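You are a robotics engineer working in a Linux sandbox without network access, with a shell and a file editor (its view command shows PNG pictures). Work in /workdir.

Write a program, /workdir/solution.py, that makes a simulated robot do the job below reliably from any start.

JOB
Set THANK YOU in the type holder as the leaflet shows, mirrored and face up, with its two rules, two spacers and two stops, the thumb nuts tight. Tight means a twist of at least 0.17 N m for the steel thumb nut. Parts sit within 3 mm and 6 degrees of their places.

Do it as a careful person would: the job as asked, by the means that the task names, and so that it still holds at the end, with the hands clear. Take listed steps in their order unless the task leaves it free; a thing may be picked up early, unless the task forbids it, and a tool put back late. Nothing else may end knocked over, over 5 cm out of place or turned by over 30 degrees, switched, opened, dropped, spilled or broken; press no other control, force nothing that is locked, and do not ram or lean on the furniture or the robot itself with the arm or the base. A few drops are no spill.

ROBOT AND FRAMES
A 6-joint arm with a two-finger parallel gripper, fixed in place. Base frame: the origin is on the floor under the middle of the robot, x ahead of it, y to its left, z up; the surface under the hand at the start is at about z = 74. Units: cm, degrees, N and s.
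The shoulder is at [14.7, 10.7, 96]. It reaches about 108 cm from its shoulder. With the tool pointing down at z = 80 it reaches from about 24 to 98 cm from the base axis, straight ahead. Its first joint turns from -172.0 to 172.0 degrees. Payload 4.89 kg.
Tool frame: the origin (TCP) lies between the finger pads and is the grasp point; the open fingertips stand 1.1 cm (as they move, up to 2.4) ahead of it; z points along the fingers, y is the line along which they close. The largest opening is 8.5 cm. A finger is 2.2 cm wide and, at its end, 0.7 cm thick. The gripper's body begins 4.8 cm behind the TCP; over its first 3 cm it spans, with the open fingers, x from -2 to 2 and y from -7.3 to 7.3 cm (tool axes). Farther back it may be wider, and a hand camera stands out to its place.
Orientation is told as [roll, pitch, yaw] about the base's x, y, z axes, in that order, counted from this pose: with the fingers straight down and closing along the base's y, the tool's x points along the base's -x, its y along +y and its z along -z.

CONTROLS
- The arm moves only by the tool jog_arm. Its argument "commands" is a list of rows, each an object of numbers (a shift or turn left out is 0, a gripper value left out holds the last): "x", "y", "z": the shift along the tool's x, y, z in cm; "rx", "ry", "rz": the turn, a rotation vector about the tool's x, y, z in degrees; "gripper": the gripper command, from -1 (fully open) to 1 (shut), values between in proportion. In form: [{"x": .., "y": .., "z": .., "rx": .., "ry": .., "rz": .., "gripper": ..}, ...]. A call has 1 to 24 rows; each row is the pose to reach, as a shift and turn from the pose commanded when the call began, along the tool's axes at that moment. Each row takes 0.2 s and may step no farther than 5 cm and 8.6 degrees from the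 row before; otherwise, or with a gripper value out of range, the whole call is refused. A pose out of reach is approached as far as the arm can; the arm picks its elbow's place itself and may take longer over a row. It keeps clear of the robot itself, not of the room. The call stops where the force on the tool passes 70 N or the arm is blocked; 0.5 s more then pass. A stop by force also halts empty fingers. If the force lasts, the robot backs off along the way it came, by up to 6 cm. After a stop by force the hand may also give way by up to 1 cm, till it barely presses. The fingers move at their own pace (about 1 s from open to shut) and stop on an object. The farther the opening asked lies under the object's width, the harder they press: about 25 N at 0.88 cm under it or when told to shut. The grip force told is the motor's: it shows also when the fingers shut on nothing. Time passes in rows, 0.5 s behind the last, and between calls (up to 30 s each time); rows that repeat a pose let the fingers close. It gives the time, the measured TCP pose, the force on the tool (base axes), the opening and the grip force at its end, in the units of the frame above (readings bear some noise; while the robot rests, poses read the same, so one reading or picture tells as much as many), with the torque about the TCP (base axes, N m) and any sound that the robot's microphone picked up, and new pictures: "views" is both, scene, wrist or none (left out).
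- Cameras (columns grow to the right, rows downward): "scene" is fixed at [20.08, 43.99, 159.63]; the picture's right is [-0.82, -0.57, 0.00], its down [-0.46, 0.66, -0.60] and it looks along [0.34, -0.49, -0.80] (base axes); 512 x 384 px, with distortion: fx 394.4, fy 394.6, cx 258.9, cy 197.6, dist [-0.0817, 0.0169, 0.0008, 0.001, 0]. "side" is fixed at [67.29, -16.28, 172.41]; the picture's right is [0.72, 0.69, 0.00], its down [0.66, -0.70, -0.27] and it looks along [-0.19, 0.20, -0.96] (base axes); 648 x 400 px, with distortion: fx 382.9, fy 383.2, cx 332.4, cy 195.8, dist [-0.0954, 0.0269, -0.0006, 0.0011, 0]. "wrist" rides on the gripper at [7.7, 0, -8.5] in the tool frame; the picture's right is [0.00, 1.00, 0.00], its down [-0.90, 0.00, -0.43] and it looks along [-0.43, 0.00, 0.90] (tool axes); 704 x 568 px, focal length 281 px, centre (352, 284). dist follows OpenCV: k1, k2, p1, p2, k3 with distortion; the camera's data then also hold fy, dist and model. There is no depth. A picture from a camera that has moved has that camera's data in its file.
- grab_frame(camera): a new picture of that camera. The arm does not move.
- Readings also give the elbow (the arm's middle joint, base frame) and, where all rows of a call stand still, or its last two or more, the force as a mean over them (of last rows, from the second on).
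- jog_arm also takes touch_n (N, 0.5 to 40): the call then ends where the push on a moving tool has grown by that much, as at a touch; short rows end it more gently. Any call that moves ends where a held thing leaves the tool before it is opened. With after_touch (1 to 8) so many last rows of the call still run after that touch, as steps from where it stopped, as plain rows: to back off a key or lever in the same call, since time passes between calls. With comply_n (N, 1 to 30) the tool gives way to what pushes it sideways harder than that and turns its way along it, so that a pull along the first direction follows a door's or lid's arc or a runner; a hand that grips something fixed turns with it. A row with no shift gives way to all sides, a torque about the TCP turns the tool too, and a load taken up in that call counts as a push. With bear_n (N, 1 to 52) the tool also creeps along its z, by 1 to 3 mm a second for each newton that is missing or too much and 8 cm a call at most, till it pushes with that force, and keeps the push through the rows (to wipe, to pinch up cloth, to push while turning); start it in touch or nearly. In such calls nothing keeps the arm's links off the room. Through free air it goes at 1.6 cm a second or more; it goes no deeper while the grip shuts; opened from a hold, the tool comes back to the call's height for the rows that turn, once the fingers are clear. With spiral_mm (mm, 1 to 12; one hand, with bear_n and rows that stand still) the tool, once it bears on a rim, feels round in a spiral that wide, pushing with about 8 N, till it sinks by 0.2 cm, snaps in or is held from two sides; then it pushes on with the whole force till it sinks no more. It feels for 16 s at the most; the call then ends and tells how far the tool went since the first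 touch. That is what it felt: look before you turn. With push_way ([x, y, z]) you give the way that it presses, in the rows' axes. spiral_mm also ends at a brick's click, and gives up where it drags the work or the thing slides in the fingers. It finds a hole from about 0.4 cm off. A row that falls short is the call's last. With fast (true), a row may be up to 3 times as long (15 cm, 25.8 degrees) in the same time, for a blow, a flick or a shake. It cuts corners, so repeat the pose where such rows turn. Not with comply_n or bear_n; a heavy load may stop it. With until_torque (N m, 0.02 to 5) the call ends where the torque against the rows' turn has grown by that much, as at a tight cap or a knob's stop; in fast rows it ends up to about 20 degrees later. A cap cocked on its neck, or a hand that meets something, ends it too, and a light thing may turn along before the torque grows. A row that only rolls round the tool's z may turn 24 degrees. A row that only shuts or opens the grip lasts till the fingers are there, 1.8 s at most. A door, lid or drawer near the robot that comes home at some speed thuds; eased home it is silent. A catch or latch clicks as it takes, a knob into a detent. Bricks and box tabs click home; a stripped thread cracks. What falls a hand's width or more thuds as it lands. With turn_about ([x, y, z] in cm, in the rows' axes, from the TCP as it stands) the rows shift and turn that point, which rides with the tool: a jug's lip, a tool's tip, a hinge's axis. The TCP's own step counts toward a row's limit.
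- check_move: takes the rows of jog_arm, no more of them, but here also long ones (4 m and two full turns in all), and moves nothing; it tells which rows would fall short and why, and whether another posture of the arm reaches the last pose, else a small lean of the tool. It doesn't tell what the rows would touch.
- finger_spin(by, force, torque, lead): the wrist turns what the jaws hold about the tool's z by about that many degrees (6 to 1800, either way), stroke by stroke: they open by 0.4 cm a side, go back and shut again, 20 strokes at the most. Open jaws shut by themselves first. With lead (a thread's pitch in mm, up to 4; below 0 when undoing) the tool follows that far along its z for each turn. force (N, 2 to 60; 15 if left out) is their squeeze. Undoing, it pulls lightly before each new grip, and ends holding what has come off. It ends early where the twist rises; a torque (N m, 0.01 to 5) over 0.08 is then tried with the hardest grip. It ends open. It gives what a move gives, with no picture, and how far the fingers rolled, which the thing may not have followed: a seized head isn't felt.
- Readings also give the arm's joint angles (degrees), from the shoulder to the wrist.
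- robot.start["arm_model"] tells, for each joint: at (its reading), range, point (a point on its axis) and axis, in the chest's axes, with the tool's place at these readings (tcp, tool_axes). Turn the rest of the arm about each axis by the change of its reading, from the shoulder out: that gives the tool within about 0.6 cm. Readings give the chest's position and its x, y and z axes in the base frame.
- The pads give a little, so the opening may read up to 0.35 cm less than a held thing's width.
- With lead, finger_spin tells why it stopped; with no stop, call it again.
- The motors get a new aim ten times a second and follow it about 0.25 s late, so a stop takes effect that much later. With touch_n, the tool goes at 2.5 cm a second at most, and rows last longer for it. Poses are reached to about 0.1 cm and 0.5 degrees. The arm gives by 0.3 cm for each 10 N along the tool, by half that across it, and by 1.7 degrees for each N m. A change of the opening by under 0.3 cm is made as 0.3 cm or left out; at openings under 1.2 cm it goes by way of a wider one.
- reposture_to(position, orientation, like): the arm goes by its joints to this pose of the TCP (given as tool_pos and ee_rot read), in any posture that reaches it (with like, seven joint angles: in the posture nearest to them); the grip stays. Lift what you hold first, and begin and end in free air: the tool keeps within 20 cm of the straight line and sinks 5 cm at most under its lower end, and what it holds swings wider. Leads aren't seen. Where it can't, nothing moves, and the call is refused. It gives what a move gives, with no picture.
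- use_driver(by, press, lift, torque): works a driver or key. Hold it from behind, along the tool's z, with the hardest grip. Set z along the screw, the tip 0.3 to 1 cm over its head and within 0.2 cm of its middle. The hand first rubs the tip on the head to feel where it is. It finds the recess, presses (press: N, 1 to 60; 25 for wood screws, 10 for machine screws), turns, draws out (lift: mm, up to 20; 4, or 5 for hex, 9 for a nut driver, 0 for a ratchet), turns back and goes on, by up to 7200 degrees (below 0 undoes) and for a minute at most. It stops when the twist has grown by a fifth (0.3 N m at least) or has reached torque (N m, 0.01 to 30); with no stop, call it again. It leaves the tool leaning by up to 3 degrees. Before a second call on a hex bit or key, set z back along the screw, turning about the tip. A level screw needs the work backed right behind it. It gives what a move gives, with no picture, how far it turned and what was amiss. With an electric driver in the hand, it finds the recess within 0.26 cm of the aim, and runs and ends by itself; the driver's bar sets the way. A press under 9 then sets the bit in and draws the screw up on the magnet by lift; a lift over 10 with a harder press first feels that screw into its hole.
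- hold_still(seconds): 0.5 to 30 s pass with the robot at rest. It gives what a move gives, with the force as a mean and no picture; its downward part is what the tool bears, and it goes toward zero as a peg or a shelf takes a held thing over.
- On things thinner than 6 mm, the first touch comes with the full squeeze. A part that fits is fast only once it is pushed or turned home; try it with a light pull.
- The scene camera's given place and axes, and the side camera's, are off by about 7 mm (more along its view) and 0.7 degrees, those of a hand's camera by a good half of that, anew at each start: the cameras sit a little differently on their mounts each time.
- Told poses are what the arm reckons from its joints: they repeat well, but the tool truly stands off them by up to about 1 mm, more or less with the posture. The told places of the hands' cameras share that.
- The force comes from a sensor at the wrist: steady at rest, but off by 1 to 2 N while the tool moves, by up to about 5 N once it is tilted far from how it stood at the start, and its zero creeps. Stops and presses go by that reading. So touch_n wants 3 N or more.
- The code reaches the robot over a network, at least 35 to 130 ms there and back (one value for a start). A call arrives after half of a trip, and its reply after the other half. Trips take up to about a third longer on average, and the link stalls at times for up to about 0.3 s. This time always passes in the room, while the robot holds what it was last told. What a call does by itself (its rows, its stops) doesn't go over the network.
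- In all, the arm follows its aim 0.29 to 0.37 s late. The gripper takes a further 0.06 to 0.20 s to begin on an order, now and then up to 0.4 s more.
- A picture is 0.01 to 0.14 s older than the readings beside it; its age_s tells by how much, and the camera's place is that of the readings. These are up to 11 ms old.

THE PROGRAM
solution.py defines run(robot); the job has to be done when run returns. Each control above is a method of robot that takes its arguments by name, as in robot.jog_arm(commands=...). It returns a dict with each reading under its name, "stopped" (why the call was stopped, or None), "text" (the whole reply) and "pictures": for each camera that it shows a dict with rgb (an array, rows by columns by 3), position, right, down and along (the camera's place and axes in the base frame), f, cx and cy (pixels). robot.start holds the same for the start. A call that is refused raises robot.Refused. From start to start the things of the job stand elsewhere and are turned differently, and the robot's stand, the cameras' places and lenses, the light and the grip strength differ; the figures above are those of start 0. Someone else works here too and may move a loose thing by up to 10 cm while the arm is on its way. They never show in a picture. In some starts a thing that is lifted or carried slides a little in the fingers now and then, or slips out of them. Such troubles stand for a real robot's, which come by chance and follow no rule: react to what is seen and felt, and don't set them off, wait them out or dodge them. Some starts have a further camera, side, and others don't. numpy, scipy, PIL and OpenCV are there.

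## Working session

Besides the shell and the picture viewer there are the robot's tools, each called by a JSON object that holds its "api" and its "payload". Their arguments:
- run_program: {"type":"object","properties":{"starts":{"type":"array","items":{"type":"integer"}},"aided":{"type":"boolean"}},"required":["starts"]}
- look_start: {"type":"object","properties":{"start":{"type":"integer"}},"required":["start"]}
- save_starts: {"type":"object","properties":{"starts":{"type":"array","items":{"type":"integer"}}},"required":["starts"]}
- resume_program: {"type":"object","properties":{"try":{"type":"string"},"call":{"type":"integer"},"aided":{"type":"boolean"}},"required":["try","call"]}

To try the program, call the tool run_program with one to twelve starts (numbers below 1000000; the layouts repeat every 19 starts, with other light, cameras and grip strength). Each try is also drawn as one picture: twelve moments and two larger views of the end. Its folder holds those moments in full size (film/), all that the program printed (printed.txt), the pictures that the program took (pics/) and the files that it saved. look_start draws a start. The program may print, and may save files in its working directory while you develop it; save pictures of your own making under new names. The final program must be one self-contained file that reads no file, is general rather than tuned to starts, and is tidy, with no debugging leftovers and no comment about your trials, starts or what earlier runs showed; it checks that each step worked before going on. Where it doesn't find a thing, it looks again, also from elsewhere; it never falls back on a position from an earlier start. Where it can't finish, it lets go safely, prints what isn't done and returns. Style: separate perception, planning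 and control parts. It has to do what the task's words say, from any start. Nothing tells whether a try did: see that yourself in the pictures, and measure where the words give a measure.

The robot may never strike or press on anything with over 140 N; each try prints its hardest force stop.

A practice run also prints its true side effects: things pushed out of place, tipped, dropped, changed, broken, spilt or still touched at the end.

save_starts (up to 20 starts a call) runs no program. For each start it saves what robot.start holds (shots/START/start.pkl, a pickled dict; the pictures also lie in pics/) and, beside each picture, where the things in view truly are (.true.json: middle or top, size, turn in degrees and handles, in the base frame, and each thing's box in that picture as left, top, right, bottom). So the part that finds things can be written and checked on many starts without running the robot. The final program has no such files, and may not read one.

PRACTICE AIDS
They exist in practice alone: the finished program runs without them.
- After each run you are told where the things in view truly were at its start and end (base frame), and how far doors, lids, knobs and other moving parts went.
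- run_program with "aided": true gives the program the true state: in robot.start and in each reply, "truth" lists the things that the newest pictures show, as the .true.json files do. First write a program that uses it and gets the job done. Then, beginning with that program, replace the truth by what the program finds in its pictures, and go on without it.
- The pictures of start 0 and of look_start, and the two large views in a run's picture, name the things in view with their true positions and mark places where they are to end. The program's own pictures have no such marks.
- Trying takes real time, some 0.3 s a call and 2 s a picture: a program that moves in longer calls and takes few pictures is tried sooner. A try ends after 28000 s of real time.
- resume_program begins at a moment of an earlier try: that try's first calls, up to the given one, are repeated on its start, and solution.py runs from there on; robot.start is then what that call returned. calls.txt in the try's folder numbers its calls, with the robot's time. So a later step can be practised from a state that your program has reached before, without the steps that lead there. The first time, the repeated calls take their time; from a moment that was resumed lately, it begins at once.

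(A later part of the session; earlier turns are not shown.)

View /workdir/pics/t.png

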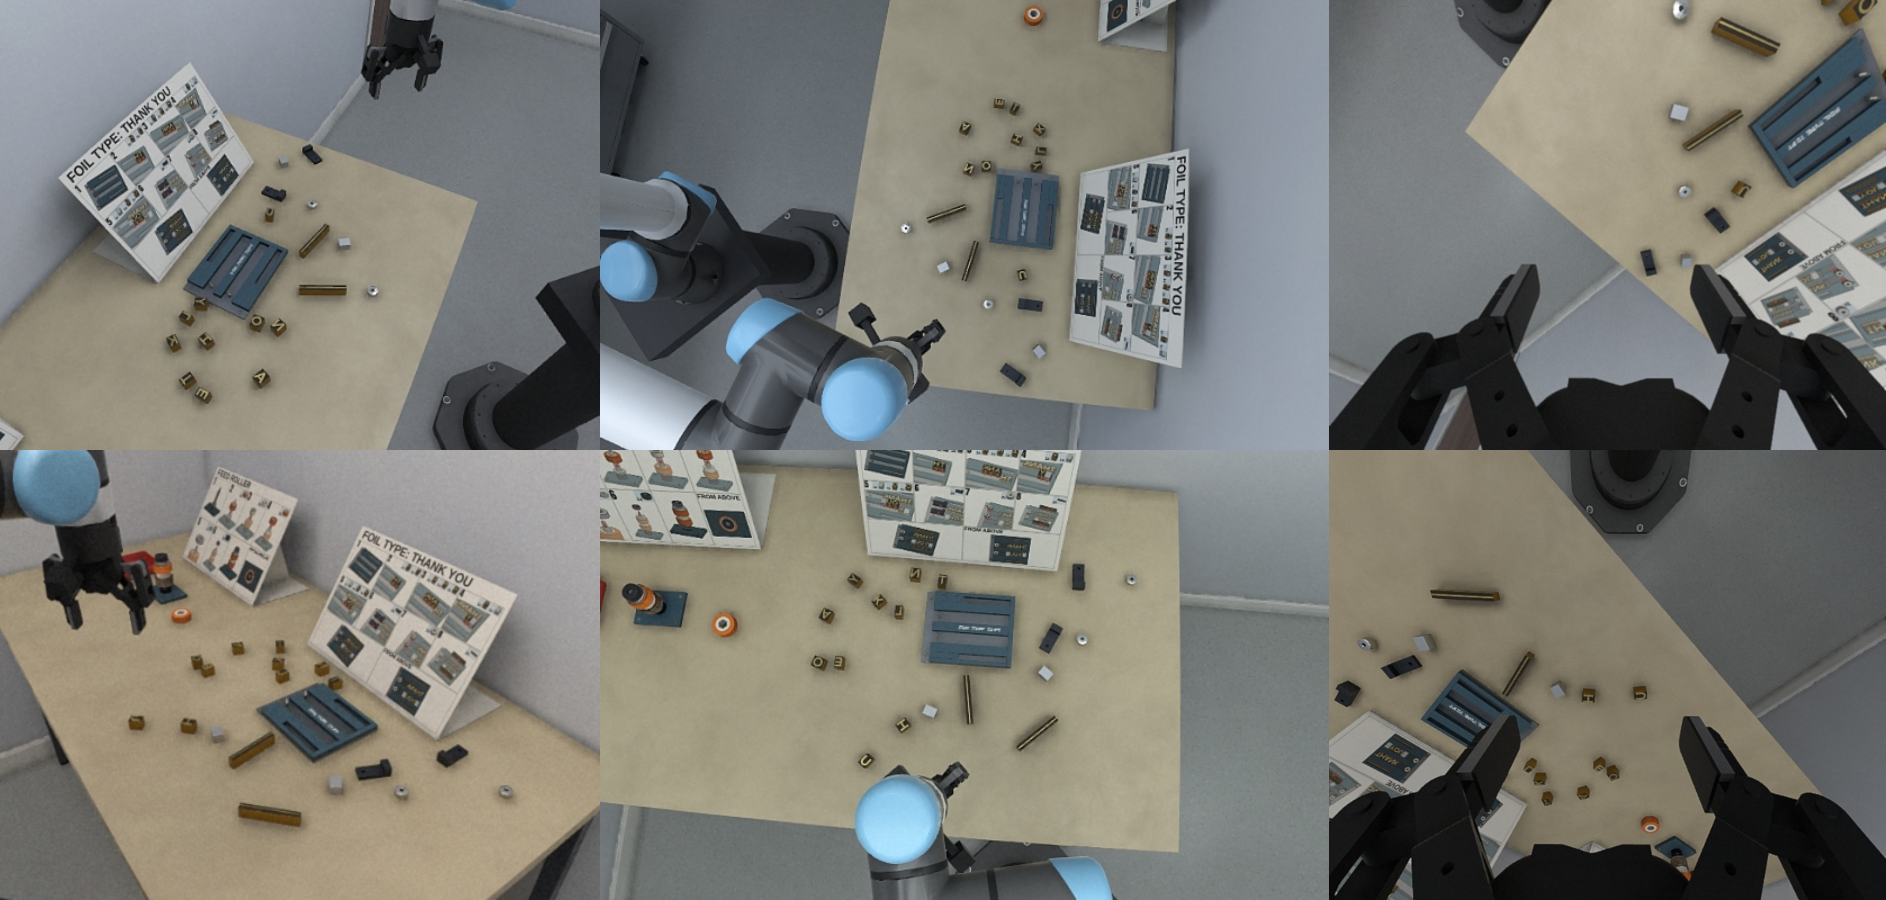

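```bash
cd /workdir && cat > dev/base0.py <<'EOF'
import numpy as np, cv2, math
from scipy.spatial.transform import Rotation as Rot
R0=np.diag([-1.,1.,-1.])
def orient(roll,pitch,yaw): return Rot.from_euler('xyz',[roll,pitch,yaw],degrees=True).as_matrix()@R0
CAM=np.array([7.7,0,-8.5])
class Arm:
    def __init__(s,robot):
        s.robot=robot; s.take(robot.start); s.p=s.mp.copy(); s.R=s.mR.copy(); s.g=-1
    def take(s,r):
        s.r=r; s.mp=np.array(r['tool_pos'],float); s.mR=orient(*r['ee_rot'])
    def rows(s,p,R,step=4.8,turn=8.3):
        d=s.R.T@(p-s.p); rv=Rot.from_matrix(s.R.T@R).as_rotvec(degrees=True)
        n=max(1,math.ceil(np.linalg.norm(d)/step),math.ceil(np.linalg.norm(rv)/turn))
        return d,rv,n
    def move(s,p,R=None,g=None,step=4.8,turn=8.3,hold=0,**kw):
        p=np.array(p,float); R=s.R if R is None else R
        while True:
            d,rv,n=s.rows(p,R,step,turn)
            m=min(n,24-hold)
            rows=[dict(zip(('x','y','z','rx','ry','rz'),map(float,np.r_[d,rv]*(i+1)/n))) for i in range(m)]
            if m==n: rows+= [dict(rows[-1]) for _ in range(hold)]
            if g is not None:
                for r in rows: r['gripper']=float(g)
            r=s.robot.jog_arm(commands=rows,**kw); s.take(r)
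            if r['stopped']:
                s.p=s.mp.copy(); s.R=s.mR.copy(); return r
            s.p=s.p+s.R@d*m/n; s.R=s.R@Rot.from_rotvec(rv*m/n,degrees=True).as_matrix()
            if m==n: return r
    def cam_to(s,c,R,**kw): return s.move(np.array(c)-R@CAM,R,**kw)
    def pic(s): return s.robot.grab_frame(camera='wrist')
EOF
cat dev/base0.py > solution.py; cat >> solution.py <<'EOF'
def run(robot):
    a=Arm(robot)
    R=orient(0,-25.5,0)
    R=orient(0,25.5,0)
    r=a.cam_to([60,1,105],R,views='wrist'); print(r['text']); print(r.keys())
    r=a.cam_to([60,1,92],R,views='wrist'); print(r['text'])
    R=orient(0,0,0)
    r=a.cam_to([58,1,90],R,views='wrist'); print(r['text'])
    r=a.cam_to([58,8,90],R,views='wrist'); print(r['text'])
    r=a.cam_to([58,-5,90],R,views='wrist'); print(r['text'])
    r=a.cam_to([55,-2,100],R); print(r['text'])
    R=orient(0,-55,0)
    r=a.cam_to([60,-2,102],R,views='both'); print(r['text'])
    for c in ([68,-14,101],[68,-2,101],[68,10,101],[64,10,92],[64,-2,92],[64,-14,92]):
        r=a.cam_to(c,R,views='wrist'); print(r['text'])
EOF
```

```text
(no output)
```

{"api": "run_program", "payload": {"starts": [0], "aided": true}}

```text
start 0: the program ran to its end; ended at 23 s after 13 calls; force stops 0; side effects: none; picture: runs/003_start0/film.png
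truly, at the start (base frame, cm): brass letter t middle [61.2, 32.0, 75.2], turned -98.0 degrees; brass letter h middle [73.8, 14.1, 75.2], turned -139.0 degrees; brass letter a middle [45.2, 28.8, 75.2], turned 22.0 degrees; brass letter n middle [51.6, 17.8, 75.2], turned 153.0 degrees; brass letter k middle [69.0, 12.9, 75.2], turned 96.0 degrees; blank spacer middle [48.9, -29.1, 75.0], turned -58.0 degrees; brass letter y middle [56.4, 14.6, 75.2], turned 115.0 degrees; brass letter o middle [70.7, 29.1, 75.2], turned 130.0 degrees; brass letter u middle [43.5, 3.8, 75.2], turned 122.0 degrees; blank spacer middle [64.1, -26.3, 75.0], turned -166.0 degrees; brass rule middle [50.7, -19.2, 75.2], turned 35.0 degrees; line stop middle [44.2, -10.3, 75.0], turned 2.0 degrees; brass rule middle [42.3, -2.2, 75.2], turned 13.0 degrees; line stop middle [61.6, -12.4, 75.0], turned -118.0 degrees; steel thumb nut middle [73.0, -18.1, 74.6], turned 49.0 degrees; steel thumb nut middle [70.8, -13.3, 74.6], turned 33.0 degrees
truly, at the end (base frame, cm): brass letter t middle [61.2, 32.0, 75.2], turned -98.0 degrees; brass letter h middle [73.8, 14.1, 75.2], turned -139.0 degrees; brass letter a middle [45.2, 28.8, 75.2], turned 22.0 degrees; brass letter n middle [51.6, 17.8, 75.2], turned 153.0 degrees; brass letter k middle [69.0, 12.9, 75.2], turned 96.0 degrees; blank spacer middle [48.9, -29.1, 75.0], turned -58.0 degrees; brass letter y middle [56.4, 14.6, 75.2], turned 115.0 degrees; brass letter o middle [70.7, 29.1, 75.2], turned 130.0 degrees; brass letter u middle [43.5, 3.8, 75.2], turned 122.0 degrees; blank spacer middle [64.1, -26.3, 75.0], turned -166.0 degrees; brass rule middle [50.7, -19.2, 75.2], turned 35.0 degrees; line stop middle [44.2, -10.3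, 75.0], turned 2.0 degrees; brass rule middle [42.3, -2.2, 75.2], turned 13.0 degrees; line stop middle [61.6, -12.4, 75.0], turned -118.0 degrees; steel thumb nut middle [73.0, -18.1, 74.6], turned 49.0 degrees; steel thumb nut middle [70.8, -13.3, 74.6], turned 33.0 degrees
[[1.0, 0.0, 0.0], [0.0, 1.0, 0.0], [0.0, 0.0, 1.0]]
t: 14.0
tool_pos: [79.39, -14.1, 102.42]
ee_rot: [0.0, -54.8, -0.1]
wrist_force: [1.6, -1.6, 0.4]
torque: [0.17, 0.19, 0.06]
opening: 8.51
gripper_force: 0.0
joint angles: [-28.7, 25.2, 0.0, 106.1, 182.5, 67.0, -17.5]
elbow: [22.18, -8.1, 134.52]
joints allow a turn about the tool's z of: [190.0, -150.0]
chest position: [0.0, 0.01, 95.98]
chest axes: [[1.0, -0.0001, 0.0], [0.0001, 1.0, 0.0], [0.0, 0.0, 1.0]]
t: 15.3
tool_pos: [79.39, -2.06, 102.4]
ee_rot: [-0.2, -54.9, -0.1]
wrist_force: [2.3, -2.1, 0.4]
torque: [0.22, 0.23, 0.13]
opening: 8.51
gripper_force: 0.0
joint angles: [-16.6, 23.9, 0.0, 108.8, 186.5, 76.8, -9.7]
elbow: [22.71, -4.2, 134.89]
joints allow a turn about the tool's z of: [180.0, -160.0]
chest position: [0.0, 0.02, 95.98]
chest axes: [[1.0, 0.0001, 0.0], [-0.0001, 1.0, 0.0], [0.0, 0.0, 1.0]]
t: 17.5
tool_pos: [79.46, 9.89, 102.45]
ee_rot: [-0.1, -54.8, -0.1]
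wrist_force: [2.2, -1.8, 0.4]
torque: [0.21, 0.22, 0.09]
opening: 8.51
gripper_force: 0.1
joint angles: [-3.7, 25.1, 0.0, 106.9, 186.8, 87.1, -2.1]
elbow: [23.99, -0.5, 134.49]
joints allow a turn about the tool's z of: [170.0, -170.0]
chest position: [0.0, 0.01, 95.98]
chest axes: [[1.0, 0.0, 0.0], [0.0, 1.0, 0.0], [0.0, 0.0, 1.0]]
t: 19.7
tool_pos: [75.37, 9.93, 93.43]
ee_rot: [-0.1, -54.8, -0.1]
wrist_force: [2.3, -1.7, 0.5]
torque: [0.19, 0.25, 0.09]
opening: 8.51
gripper_force: 0.2
joint angles: [-4.0, 31.3, 0.0, 116.4, 202.5, 86.9, -2.2]
elbow: [28.1, -0.79, 132.31]
joints allow a turn about the tool's z of: [170.0, -170.0]
chest position: [0.0, 0.01, 95.98]
chest axes: [[1.0, 0.0, 0.0], [0.0, 1.0, 0.0], [0.0, 0.0, 1.0]]
t: 21.2
tool_pos: [75.41, -2.03, 93.43]
ee_rot: [0.1, -54.8, -0.1]
wrist_force: [2.1, -1.6, 0.2]
torque: [0.19, 0.21, 0.06]
opening: 8.51
gripper_force: 0.0
joint angles: [-18.0, 30.2, 0.0, 118.3, 201.9, 75.4, -10.5]
elbow: [26.6, -5.9, 132.69]
joints allow a turn about the tool's z of: [180.0, -160.0]
chest position: [0.0, 0.0, 95.98]
chest axes: [[1.0, -0.0001, 0.0], [0.0001, 1.0, 0.0], [0.0, 0.0, 1.0]]
t: 22.5
tool_pos: [75.38, -14.08, 93.41]
ee_rot: [0.0, -54.8, -0.1]
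wrist_force: [2.2, -1.7, 0.1]
torque: [0.2, 0.22, 0.08]
opening: 8.51
gripper_force: 0.0
joint angles: [-30.9, 31.1, 0.0, 115.6, 197.4, 65.3, -18.9]
elbow: [25.2, -10.7, 132.39]
joints allow a turn about the tool's z of: [190.0, -150.0]
chest position: [0.0, 0.01, 95.98]
chest axes: [[1.0, -0.0001, 0.0], [0.0001, 1.0, 0.0], [0.0, 0.0, 1.0]]
```

```bash
cd /workdir && ls runs/003_start0 runs/003_start0/pics; head -16 runs/003_start0/printed.txt; cat runs/003_start0/calls.txt | cut -c1-200; python3 -c "
import cv2,glob,numpy as np
f=sorted(glob.glob('runs/003_start0/pics/*wrist.png'))
print(f)
a=[cv2.imread(x)[::-1,::-1] for x in f[-6:]]
cv2.imwrite('pics/t.png',np.vstack([np.hstack(a[:3][::-1]),np.hstack(a[3:])]))
a=[cv2.imread(x)[::-1,::-1] for x in f[-12:-6]]
cv2.imwrite('pics/t2.png',np.vstack([np.hstack(a[:3]),np.hstack(a[3:])]))
"
```

```text
runs/003_start0:
calls.txt
film
film.png
pics
printed.txt
solution.py

runs/003_start0/pics:
000_scene.json
000_scene.png
000_side.json
000_side.png
000_wrist.json
000_wrist.png
001_wrist.json
001_wrist.png
002_wrist.json
002_wrist.png
003_wrist.json
003_wrist.png
005_wrist.json
005_wrist.png
006_wrist.json
006_wrist.png
008_scene.json
008_scene.png
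008_wrist.json
008_wrist.png
009_wrist.json
009_wrist.png
010_wrist.json
010_wrist.png
011_wrist.json
011_wrist.png
013_wrist.json
013_wrist.png
014_wrist.json
014_wrist.png
015_wrist.json
015_wrist.png
t: 2.8
tool_pos: [63.29, 0.94, 94.0]
ee_rot: [-0.1, 25.4, 0.2]
wrist_force: [-0.9, 1.0, -0.1]
torque: [-0.17, -0.15, 0.12]
opening: 8.51
gripper_force: 0.0
joint angles: [-10.6, 28.6, 0.0, 81.1, 84.7, 94.6, -9.7]
elbow: [26.22, -2.99, 133.3]
joints allow a turn about the tool's z of: [180.0, -160.0]
chest position: [0.0, 0.01, 95.98]
chest axes: [[1.0, 0.0, 0.0], [0.0, 1.0, 0.0], [0.0, 0.0, 1.0]]
dict_keys(['stopped', 'text', 't', 'tool_pos', 'ee_rot', 'wrist_force', 'torque', 'opening', 'gripper_force', 'joint angles', 'elbow', "joints allow a turn about the tool's z of", 'chest position', 'chest axes', 'truth', 'pictures'])
t: 4.1
tool_pos: [63.26, 0.85, 81.01]
ee_rot: [-0.1, 25.5, 0.1]
1 2.8 s jog_arm
2 4.1 s jog_arm
3 6.5 s jog_arm
4 7.6 s jog_arm
5 9.1 s jog_arm
6 10.4 s jog_arm
7 12.5 s jog_arm
8 14.0 s jog_arm
9 15.3 s jog_arm
10 17.5 s jog_arm
11 19.7 s jog_arm
12 21.2 s jog_arm
13 22.5 s jog_arm
['runs/003_start0/pics/000_wrist.png', 'runs/003_start0/pics/001_wrist.png', 'runs/003_start0/pics/002_wrist.png', 'runs/003_start0/pics/003_wrist.png', 'runs/003_start0/pics/005_wrist.png', 'runs/003_start0/pics/006_wrist.png', 'runs/003_start0/pics/008_wrist.png', 'runs/003_start0/pics/009_wrist.png', 'runs/003_start0/pics/010_wrist.png', 'runs/003_start0/pics/011_wrist.png', 'runs/003_start0/pics/013_wrist.png', 'runs/003_start0/pics/014_wrist.png', 'runs/003_start0/pics/015_wrist.png']
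```

View /workdir/pics/t.png

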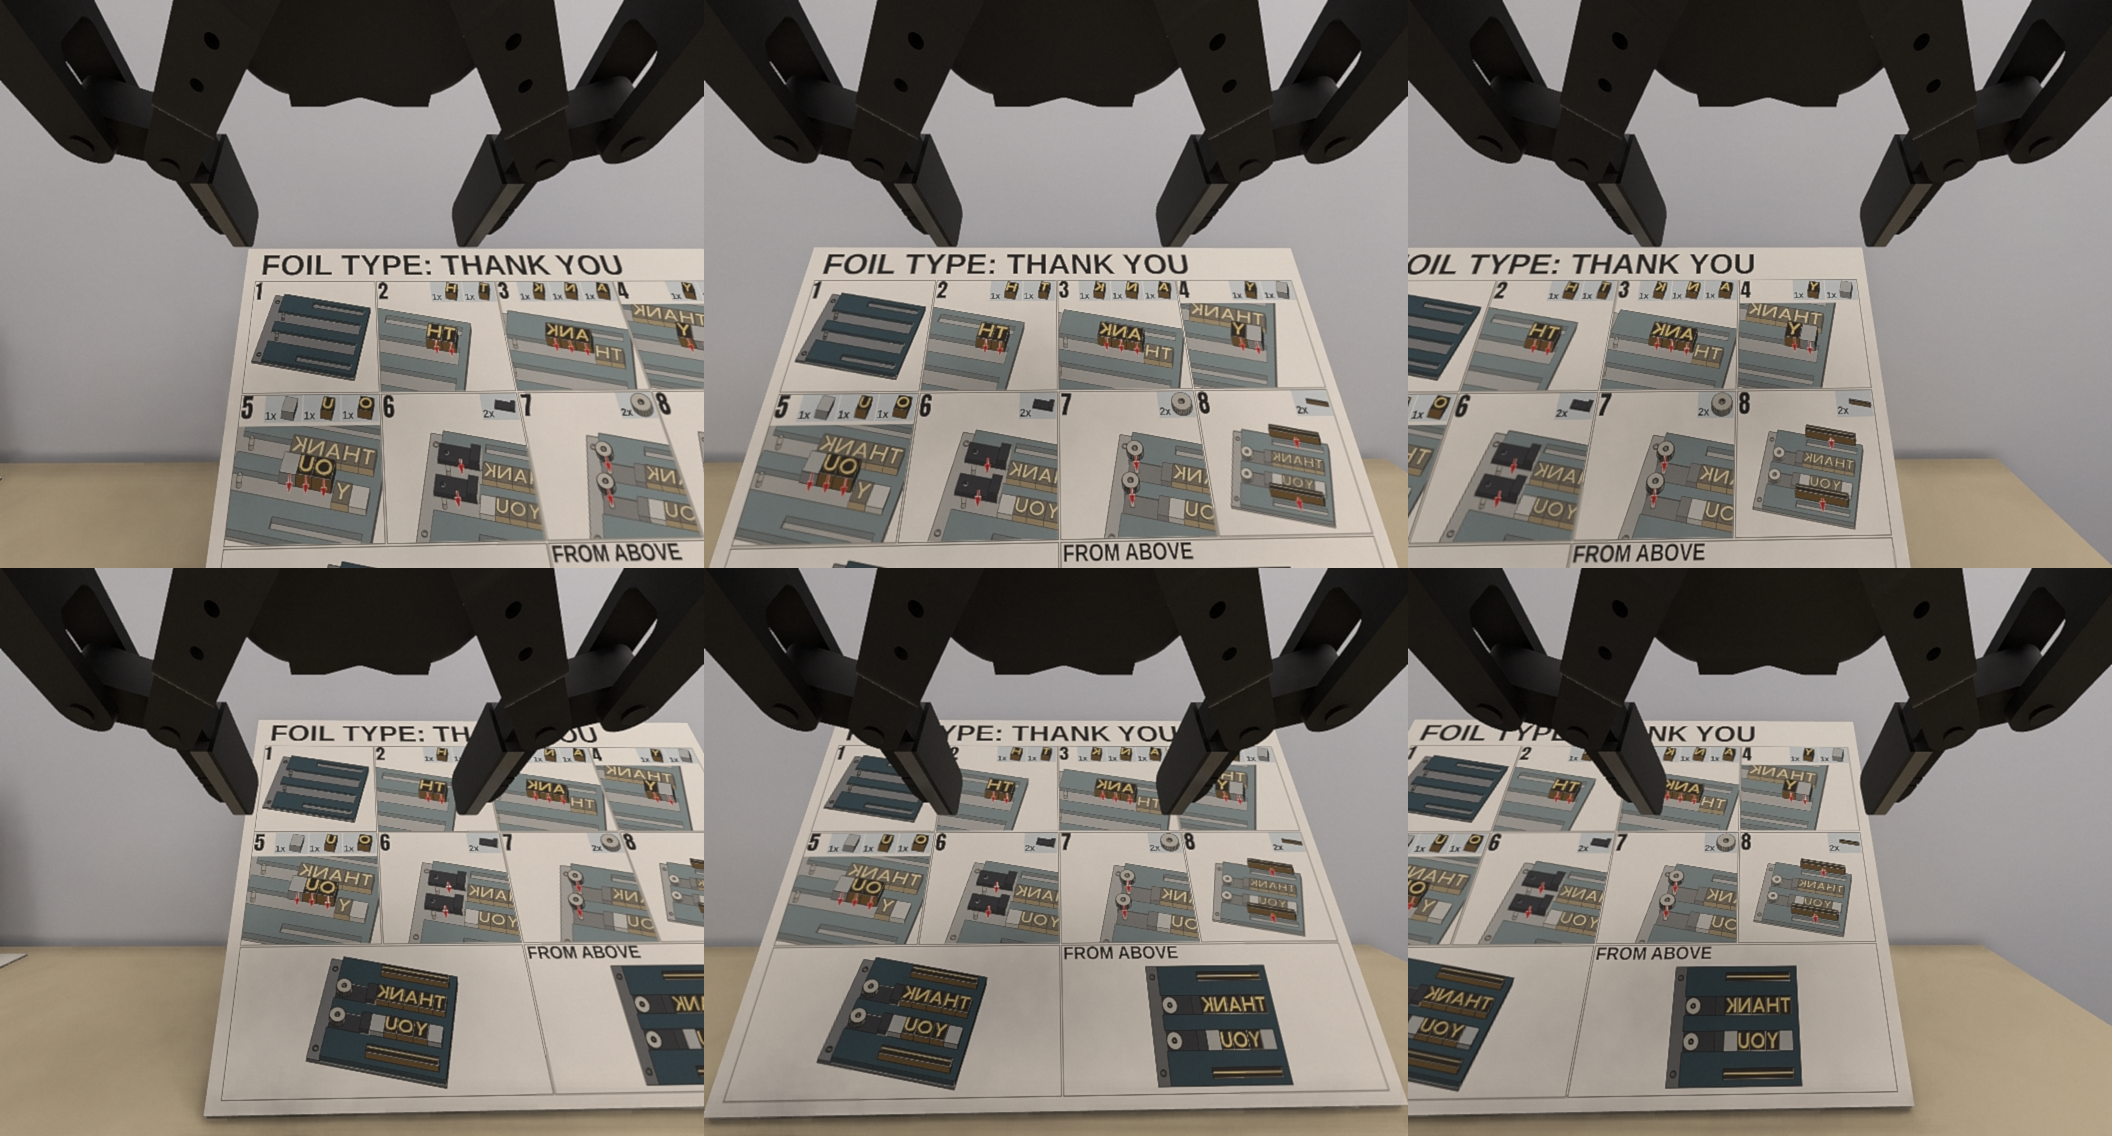

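View /workdir/pics/t2.png

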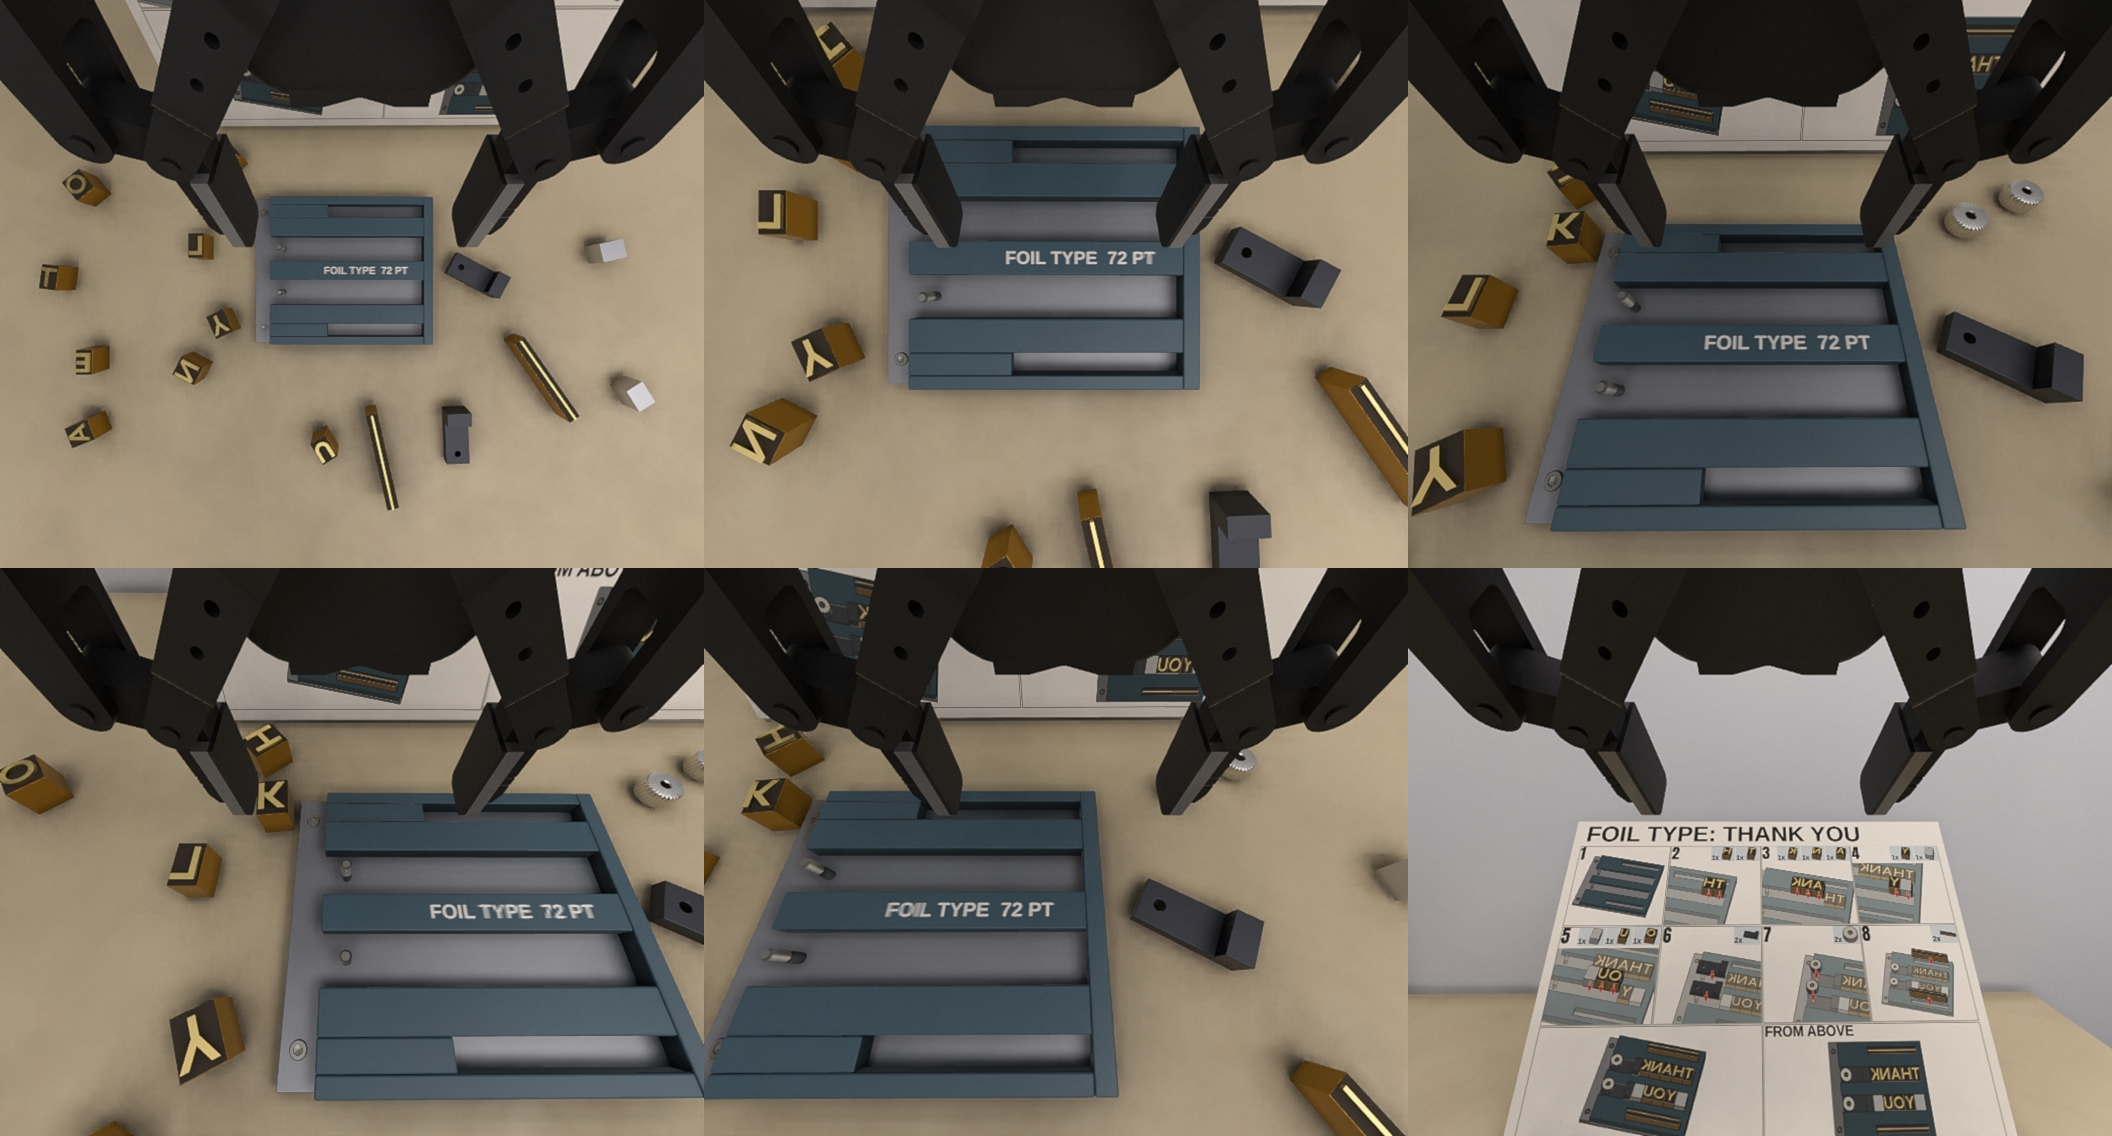

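```bash
cd /workdir && python3 -c "
import cv2,glob,numpy as np
a=cv2.imread('runs/003_start0/pics/015_wrist.png')[::-1,::-1][385:530,240:410]
b=cv2.imread('runs/003_start0/pics/013_wrist.png')[::-1,::-1][385:530,300:470]
c=cv2.imread('runs/003_start0/pics/010_wrist.png')[::-1,::-1][280:545,220:640]
top=np.hstack([cv2.resize(x,None,fx=5,fy=5,interpolation=cv2.INTER_CUBIC) for x in (a,b)])
c=cv2.imread('runs/003_start0/pics/010_wrist.png')[::-1,::-1][390:545,40:650]
c=cv2.resize(c,(1700,int(155*1700/610)),interpolation=cv2.INTER_CUBIC)
cv2.imwrite('pics/t.png',np.vstack([top,c]))
"
```

```text
(no output)
```

View /workdir/pics/t.png

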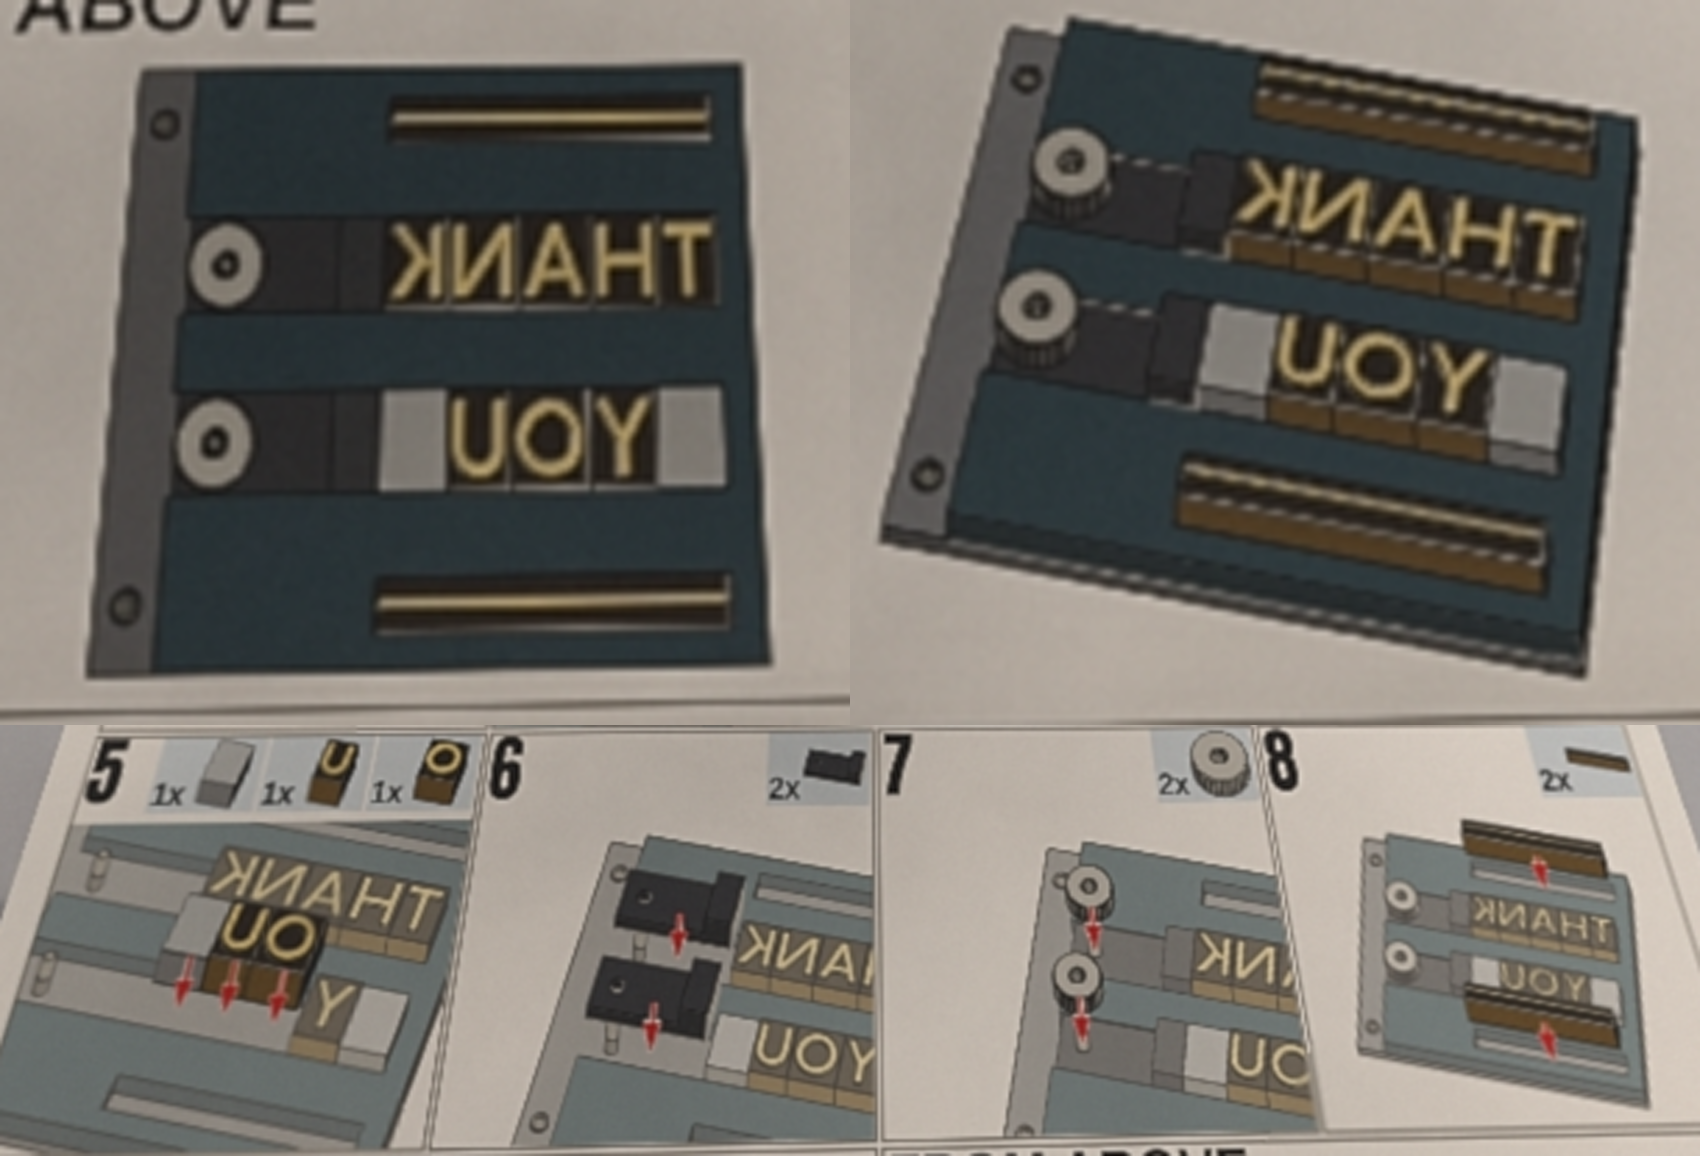

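View /workdir/runs/003_start0/film.png

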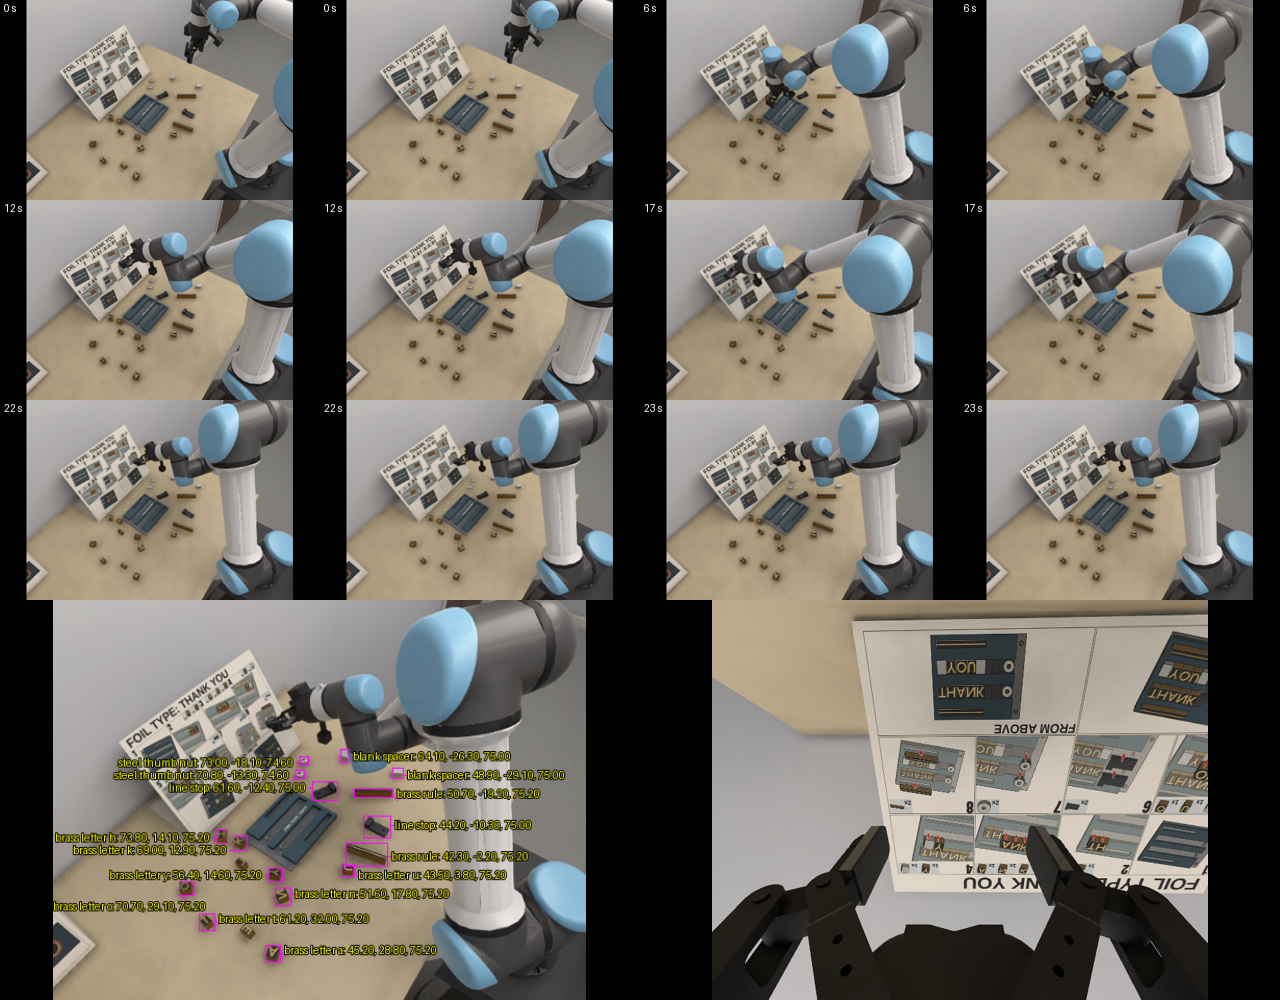

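```bash
cd /workdir && cat dev/base0.py > solution.py; cat >> solution.py <<'EOF'
import pickle
def run(robot):
    a=Arm(robot); log=[]
    def view(target,yaw,h,back=0.,pitch=0):
        # camera h above the table, target `back` cm ahead of the camera's foot
        R=orient(0,pitch,yaw); f=np.array([math.cos(math.radians(yaw)),math.sin(math.radians(yaw)),0])
        c=np.array([target[0],target[1],74+h])-f*back
        a.cam_to(c,R,hold=2)
        r=a.pic(); log.append(dict(pic=r['pictures']['wrist'],pos=a.mp,rot=a.r['ee_rot'],cmd=a.p.copy(),cmdR=a.R.copy(),q=a.r['joint angles'],opening=a.r['opening']))
        print(np.round(a.p,2),a.r['tool_pos'],a.r['ee_rot'],r.get('tool_pos'))
    H=(61,1.5)
    for yaw,h,b in [(0,24,2),(0,16,2),(45,18,2),(90,17,1),(135,20,1),(170,19,0),(90,25,0),(-45,18,2),(-90,17,1),(-140,20,1),(0,20,8)]:
        view(H,yaw,h,b)
    for t in [(61.6,-12.4),(71.5,-15),(50.7,-19.2),(48.9,-29.1),(43.5,0),(45.2,28.8),(54,16),(57,31),(70.7,29.1),(67,15)]:
        for yaw in (-60,60):
            view(t,yaw,15,1.5)
    for g in (-0.5,0,0.2,0.4,0.7,1,-1):
        a.move([50,10,95],orient(0,0,0),g=g,hold=6); r=a.pic(); print(g,a.r['opening'],a.r['gripper_force'])
        log.append(dict(pic=r['pictures']['wrist'],pos=a.mp,rot=a.r['ee_rot'],cmd=a.p.copy(),cmdR=a.R.copy(),q=a.r['joint angles'],opening=a.r['opening']))
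    for g in (1,0.4,0,-0.5,-1):
        a.move([45,14,79],g=g,hold=6)
        r=a.move([45,14,74],step=0.25,touch_n=4); print(g,r['text']); 
        r=robot.hold_still(seconds=1); print(r['text'][:170])
        r=a.move(a.p+[0,0,2]); print(a.p,r['tool_pos'])
    pickle.dump(log,open('log.pkl','wb'))
EOF
```

```text
(no output)
```

{"api": "run_program", "payload": {"starts": [0]}}

```text
start 0: the program ran to its end; ended at 172 s after 96 calls; force stops 0; side effects: none; picture: runs/004_start0/film.png
truly, at the start (base frame, cm): brass letter t middle [61.2, 32.0, 75.2], turned -98.0 degrees; brass letter h middle [73.8, 14.1, 75.2], turned -139.0 degrees; brass letter a middle [45.2, 28.8, 75.2], turned 22.0 degrees; brass letter n middle [51.6, 17.8, 75.2], turned 153.0 degrees; brass letter k middle [69.0, 12.9, 75.2], turned 96.0 degrees; blank spacer middle [48.9, -29.1, 75.0], turned -58.0 degrees; brass letter y middle [56.4, 14.6, 75.2], turned 115.0 degrees; brass letter o middle [70.7, 29.1, 75.2], turned 130.0 degrees; brass letter u middle [43.5, 3.8, 75.2], turned 122.0 degrees; blank spacer middle [64.1, -26.3, 75.0], turned -166.0 degrees; brass rule middle [50.7, -19.2, 75.2], turned 35.0 degrees; line stop middle [44.2, -10.3, 75.0], turned 2.0 degrees; brass rule middle [42.3, -2.2, 75.2], turned 13.0 degrees; line stop middle [61.6, -12.4, 75.0], turned -118.0 degrees; steel thumb nut middle [73.0, -18.1, 74.6], turned 49.0 degrees; steel thumb nut middle [70.8, -13.3, 74.6], turned 33.0 degrees
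truly, at the end (base frame, cm): brass letter t middle [61.2, 32.0, 75.2], turned -98.0 degrees; brass letter h middle [73.8, 14.1, 75.2], turned -139.0 degrees; brass letter a middle [45.2, 28.8, 75.2], turned 22.0 degrees; brass letter n middle [51.6, 17.8, 75.2], turned 153.0 degrees; brass letter k middle [69.0, 12.9, 75.2], turned 96.0 degrees; blank spacer middle [48.9, -29.1, 75.0], turned -58.0 degrees; brass letter y middle [56.4, 14.6, 75.2], turned 115.0 degrees; brass letter o middle [70.7, 29.1, 75.2], turned 130.0 degrees; brass letter u middle [43.5, 3.8, 75.2], turned 122.0 degrees; blank spacer middle [64.1, -26.3, 75.0], turned -166.0 degrees; brass rule middle [50.7, -19.2, 75.2], turned 35.0 degrees; line stop middle [44.2, -10.3, 75.0], turned 2.0 degrees; brass rule middle [42.3, -2.2, 75.2], turned 13.0 degrees; line stop middle [61.6, -12.4, 75.0], turned -118.0 degrees; steel thumb nut middle [73.0, -18.1, 74.6], turned 49.0 degrees; steel thumb nut middle [70.8, -13.3, 74.6], turned 33.0 degrees
1
tool_pos: [44.95, 14.01, 76.4]
ee_rot: [-0.3, 0.2, -6.6]
wrist_force: [0.4, 0.1, 0.5]
mean force: [0.45, 0.2, 0.82]
torque: [0.0, 0.04, 0.02]
opening: 2.59
gripp
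[44.95 14.01 78.4 ] [44.92, 14.0, 78.39]
0 t: 152.3
tool_pos: [44.99, 14.04, 76.21]
ee_rot: [-0.3, 0.2, -6.6]
wrist_force: [0.0, 0.2, 1.1]
torque: [-0.02, 0.04, 0.01]
opening: 4.28
gripper_force: 0.0
joint angles: [1.1, 18.5, 0.0, 137.7, 156.0, 90.2, 7.7]
elbow: [19.51, 1.0, 136.31]
joints allow a turn about the tool's z of: [160.0, -180.0]
chest position: [0.0, 0.01, 95.98]
chest axes: [[1.0, 0.0, 0.0], [0.0, 1.0, 0.0], [0.0, 0.0, 1.0]]
stopped in row 13: the force on the tool changed by as much as was asked; the commanded pose now lies on the row's line, as far along as the tool got
t: 153.9
tool_pos: [44.99, 14.04, 76.22]
ee_rot: [-0.3, 0.2, -6.6]
wrist_force: [-0.1, 0.2, 0.8]
mean force: [0.17, 0.26, 0.79]
torque: [-0.03, 0.0, 0.01]
opening: 4.28
g
[44.99 14.04 78.21] [44.98, 14.03, 78.22]
-0.5 t: 160.4
tool_pos: [45.02, 13.96, 75.8]
ee_rot: [-0.2, 0.1, -6.7]
wrist_force: [0.2, -0.1, 1.6]
torque: [-0.04, 0.03, 0.01]
opening: 6.41
gripper_force: 0.1
joint angles: [1.0, 19.3, 0.0, 137.8, 156.9, 90.2, 7.6]
elbow: [20.0, 0.91, 136.1]
joints allow a turn about the tool's z of: [160.0, -180.0]
chest position: [0.0, 0.01, 95.98]
chest axes: [[1.0, 0.0, 0.0], [0.0, 1.0, 0.0], [0.0, 0.0, 1.0]]
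stopped in row 15: the force on the tool changed by as much as was asked; the commanded pose now lies on the row's line, as far along as the tool got
t: 162.0
tool_pos: [45.02, 13.97, 75.8]
ee_rot: [-0.3, 0.1, -6.6]
wrist_force: [0.2, -0.1, 1.2]
mean force: [0.21, -0.21, 1.2]
torque: [-0.03, 0.02, 0.01]
opening: 6.41
g
[45.02 13.96 77.8 ] [45.05, 13.97, 77.82]
-1 t: 169.2
tool_pos: [44.95, 14.01, 75.12]
ee_rot: [-0.3, 0.1, -6.6]
wrist_force: [0.3, 0.2, 0.8]
torque: [-0.03, 0.05, 0.02]
opening: 8.51
gripper_force: 0.0
joint angles: [1.1, 20.5, 0.0, 138.0, 158.3, 90.3, 7.7]
elbow: [20.91, 1.02, 135.8]
joints allow a turn about the tool's z of: [160.0, -180.0]
chest position: [0.0, 0.01, 95.98]
chest axes: [[1.0, 0.0, 0.0], [0.0, 1.0, 0.0], [0.0, 0.0, 1.0]]
stopped in row 18: the force on the tool changed by as much as was asked; the commanded pose now lies on the row's line, as far along as the tool got
t: 170.7
tool_pos: [44.96, 14.01, 75.12]
ee_rot: [-0.3, 0.1, -6.6]
wrist_force: [0.3, 0.4, 0.6]
mean force: [0.24, 0.37, 0.66]
torque: [-0.04, 0.04, 0.01]
opening: 8.51
g
[44.95 14.01 77.12] [44.98, 14.02, 77.12]
```

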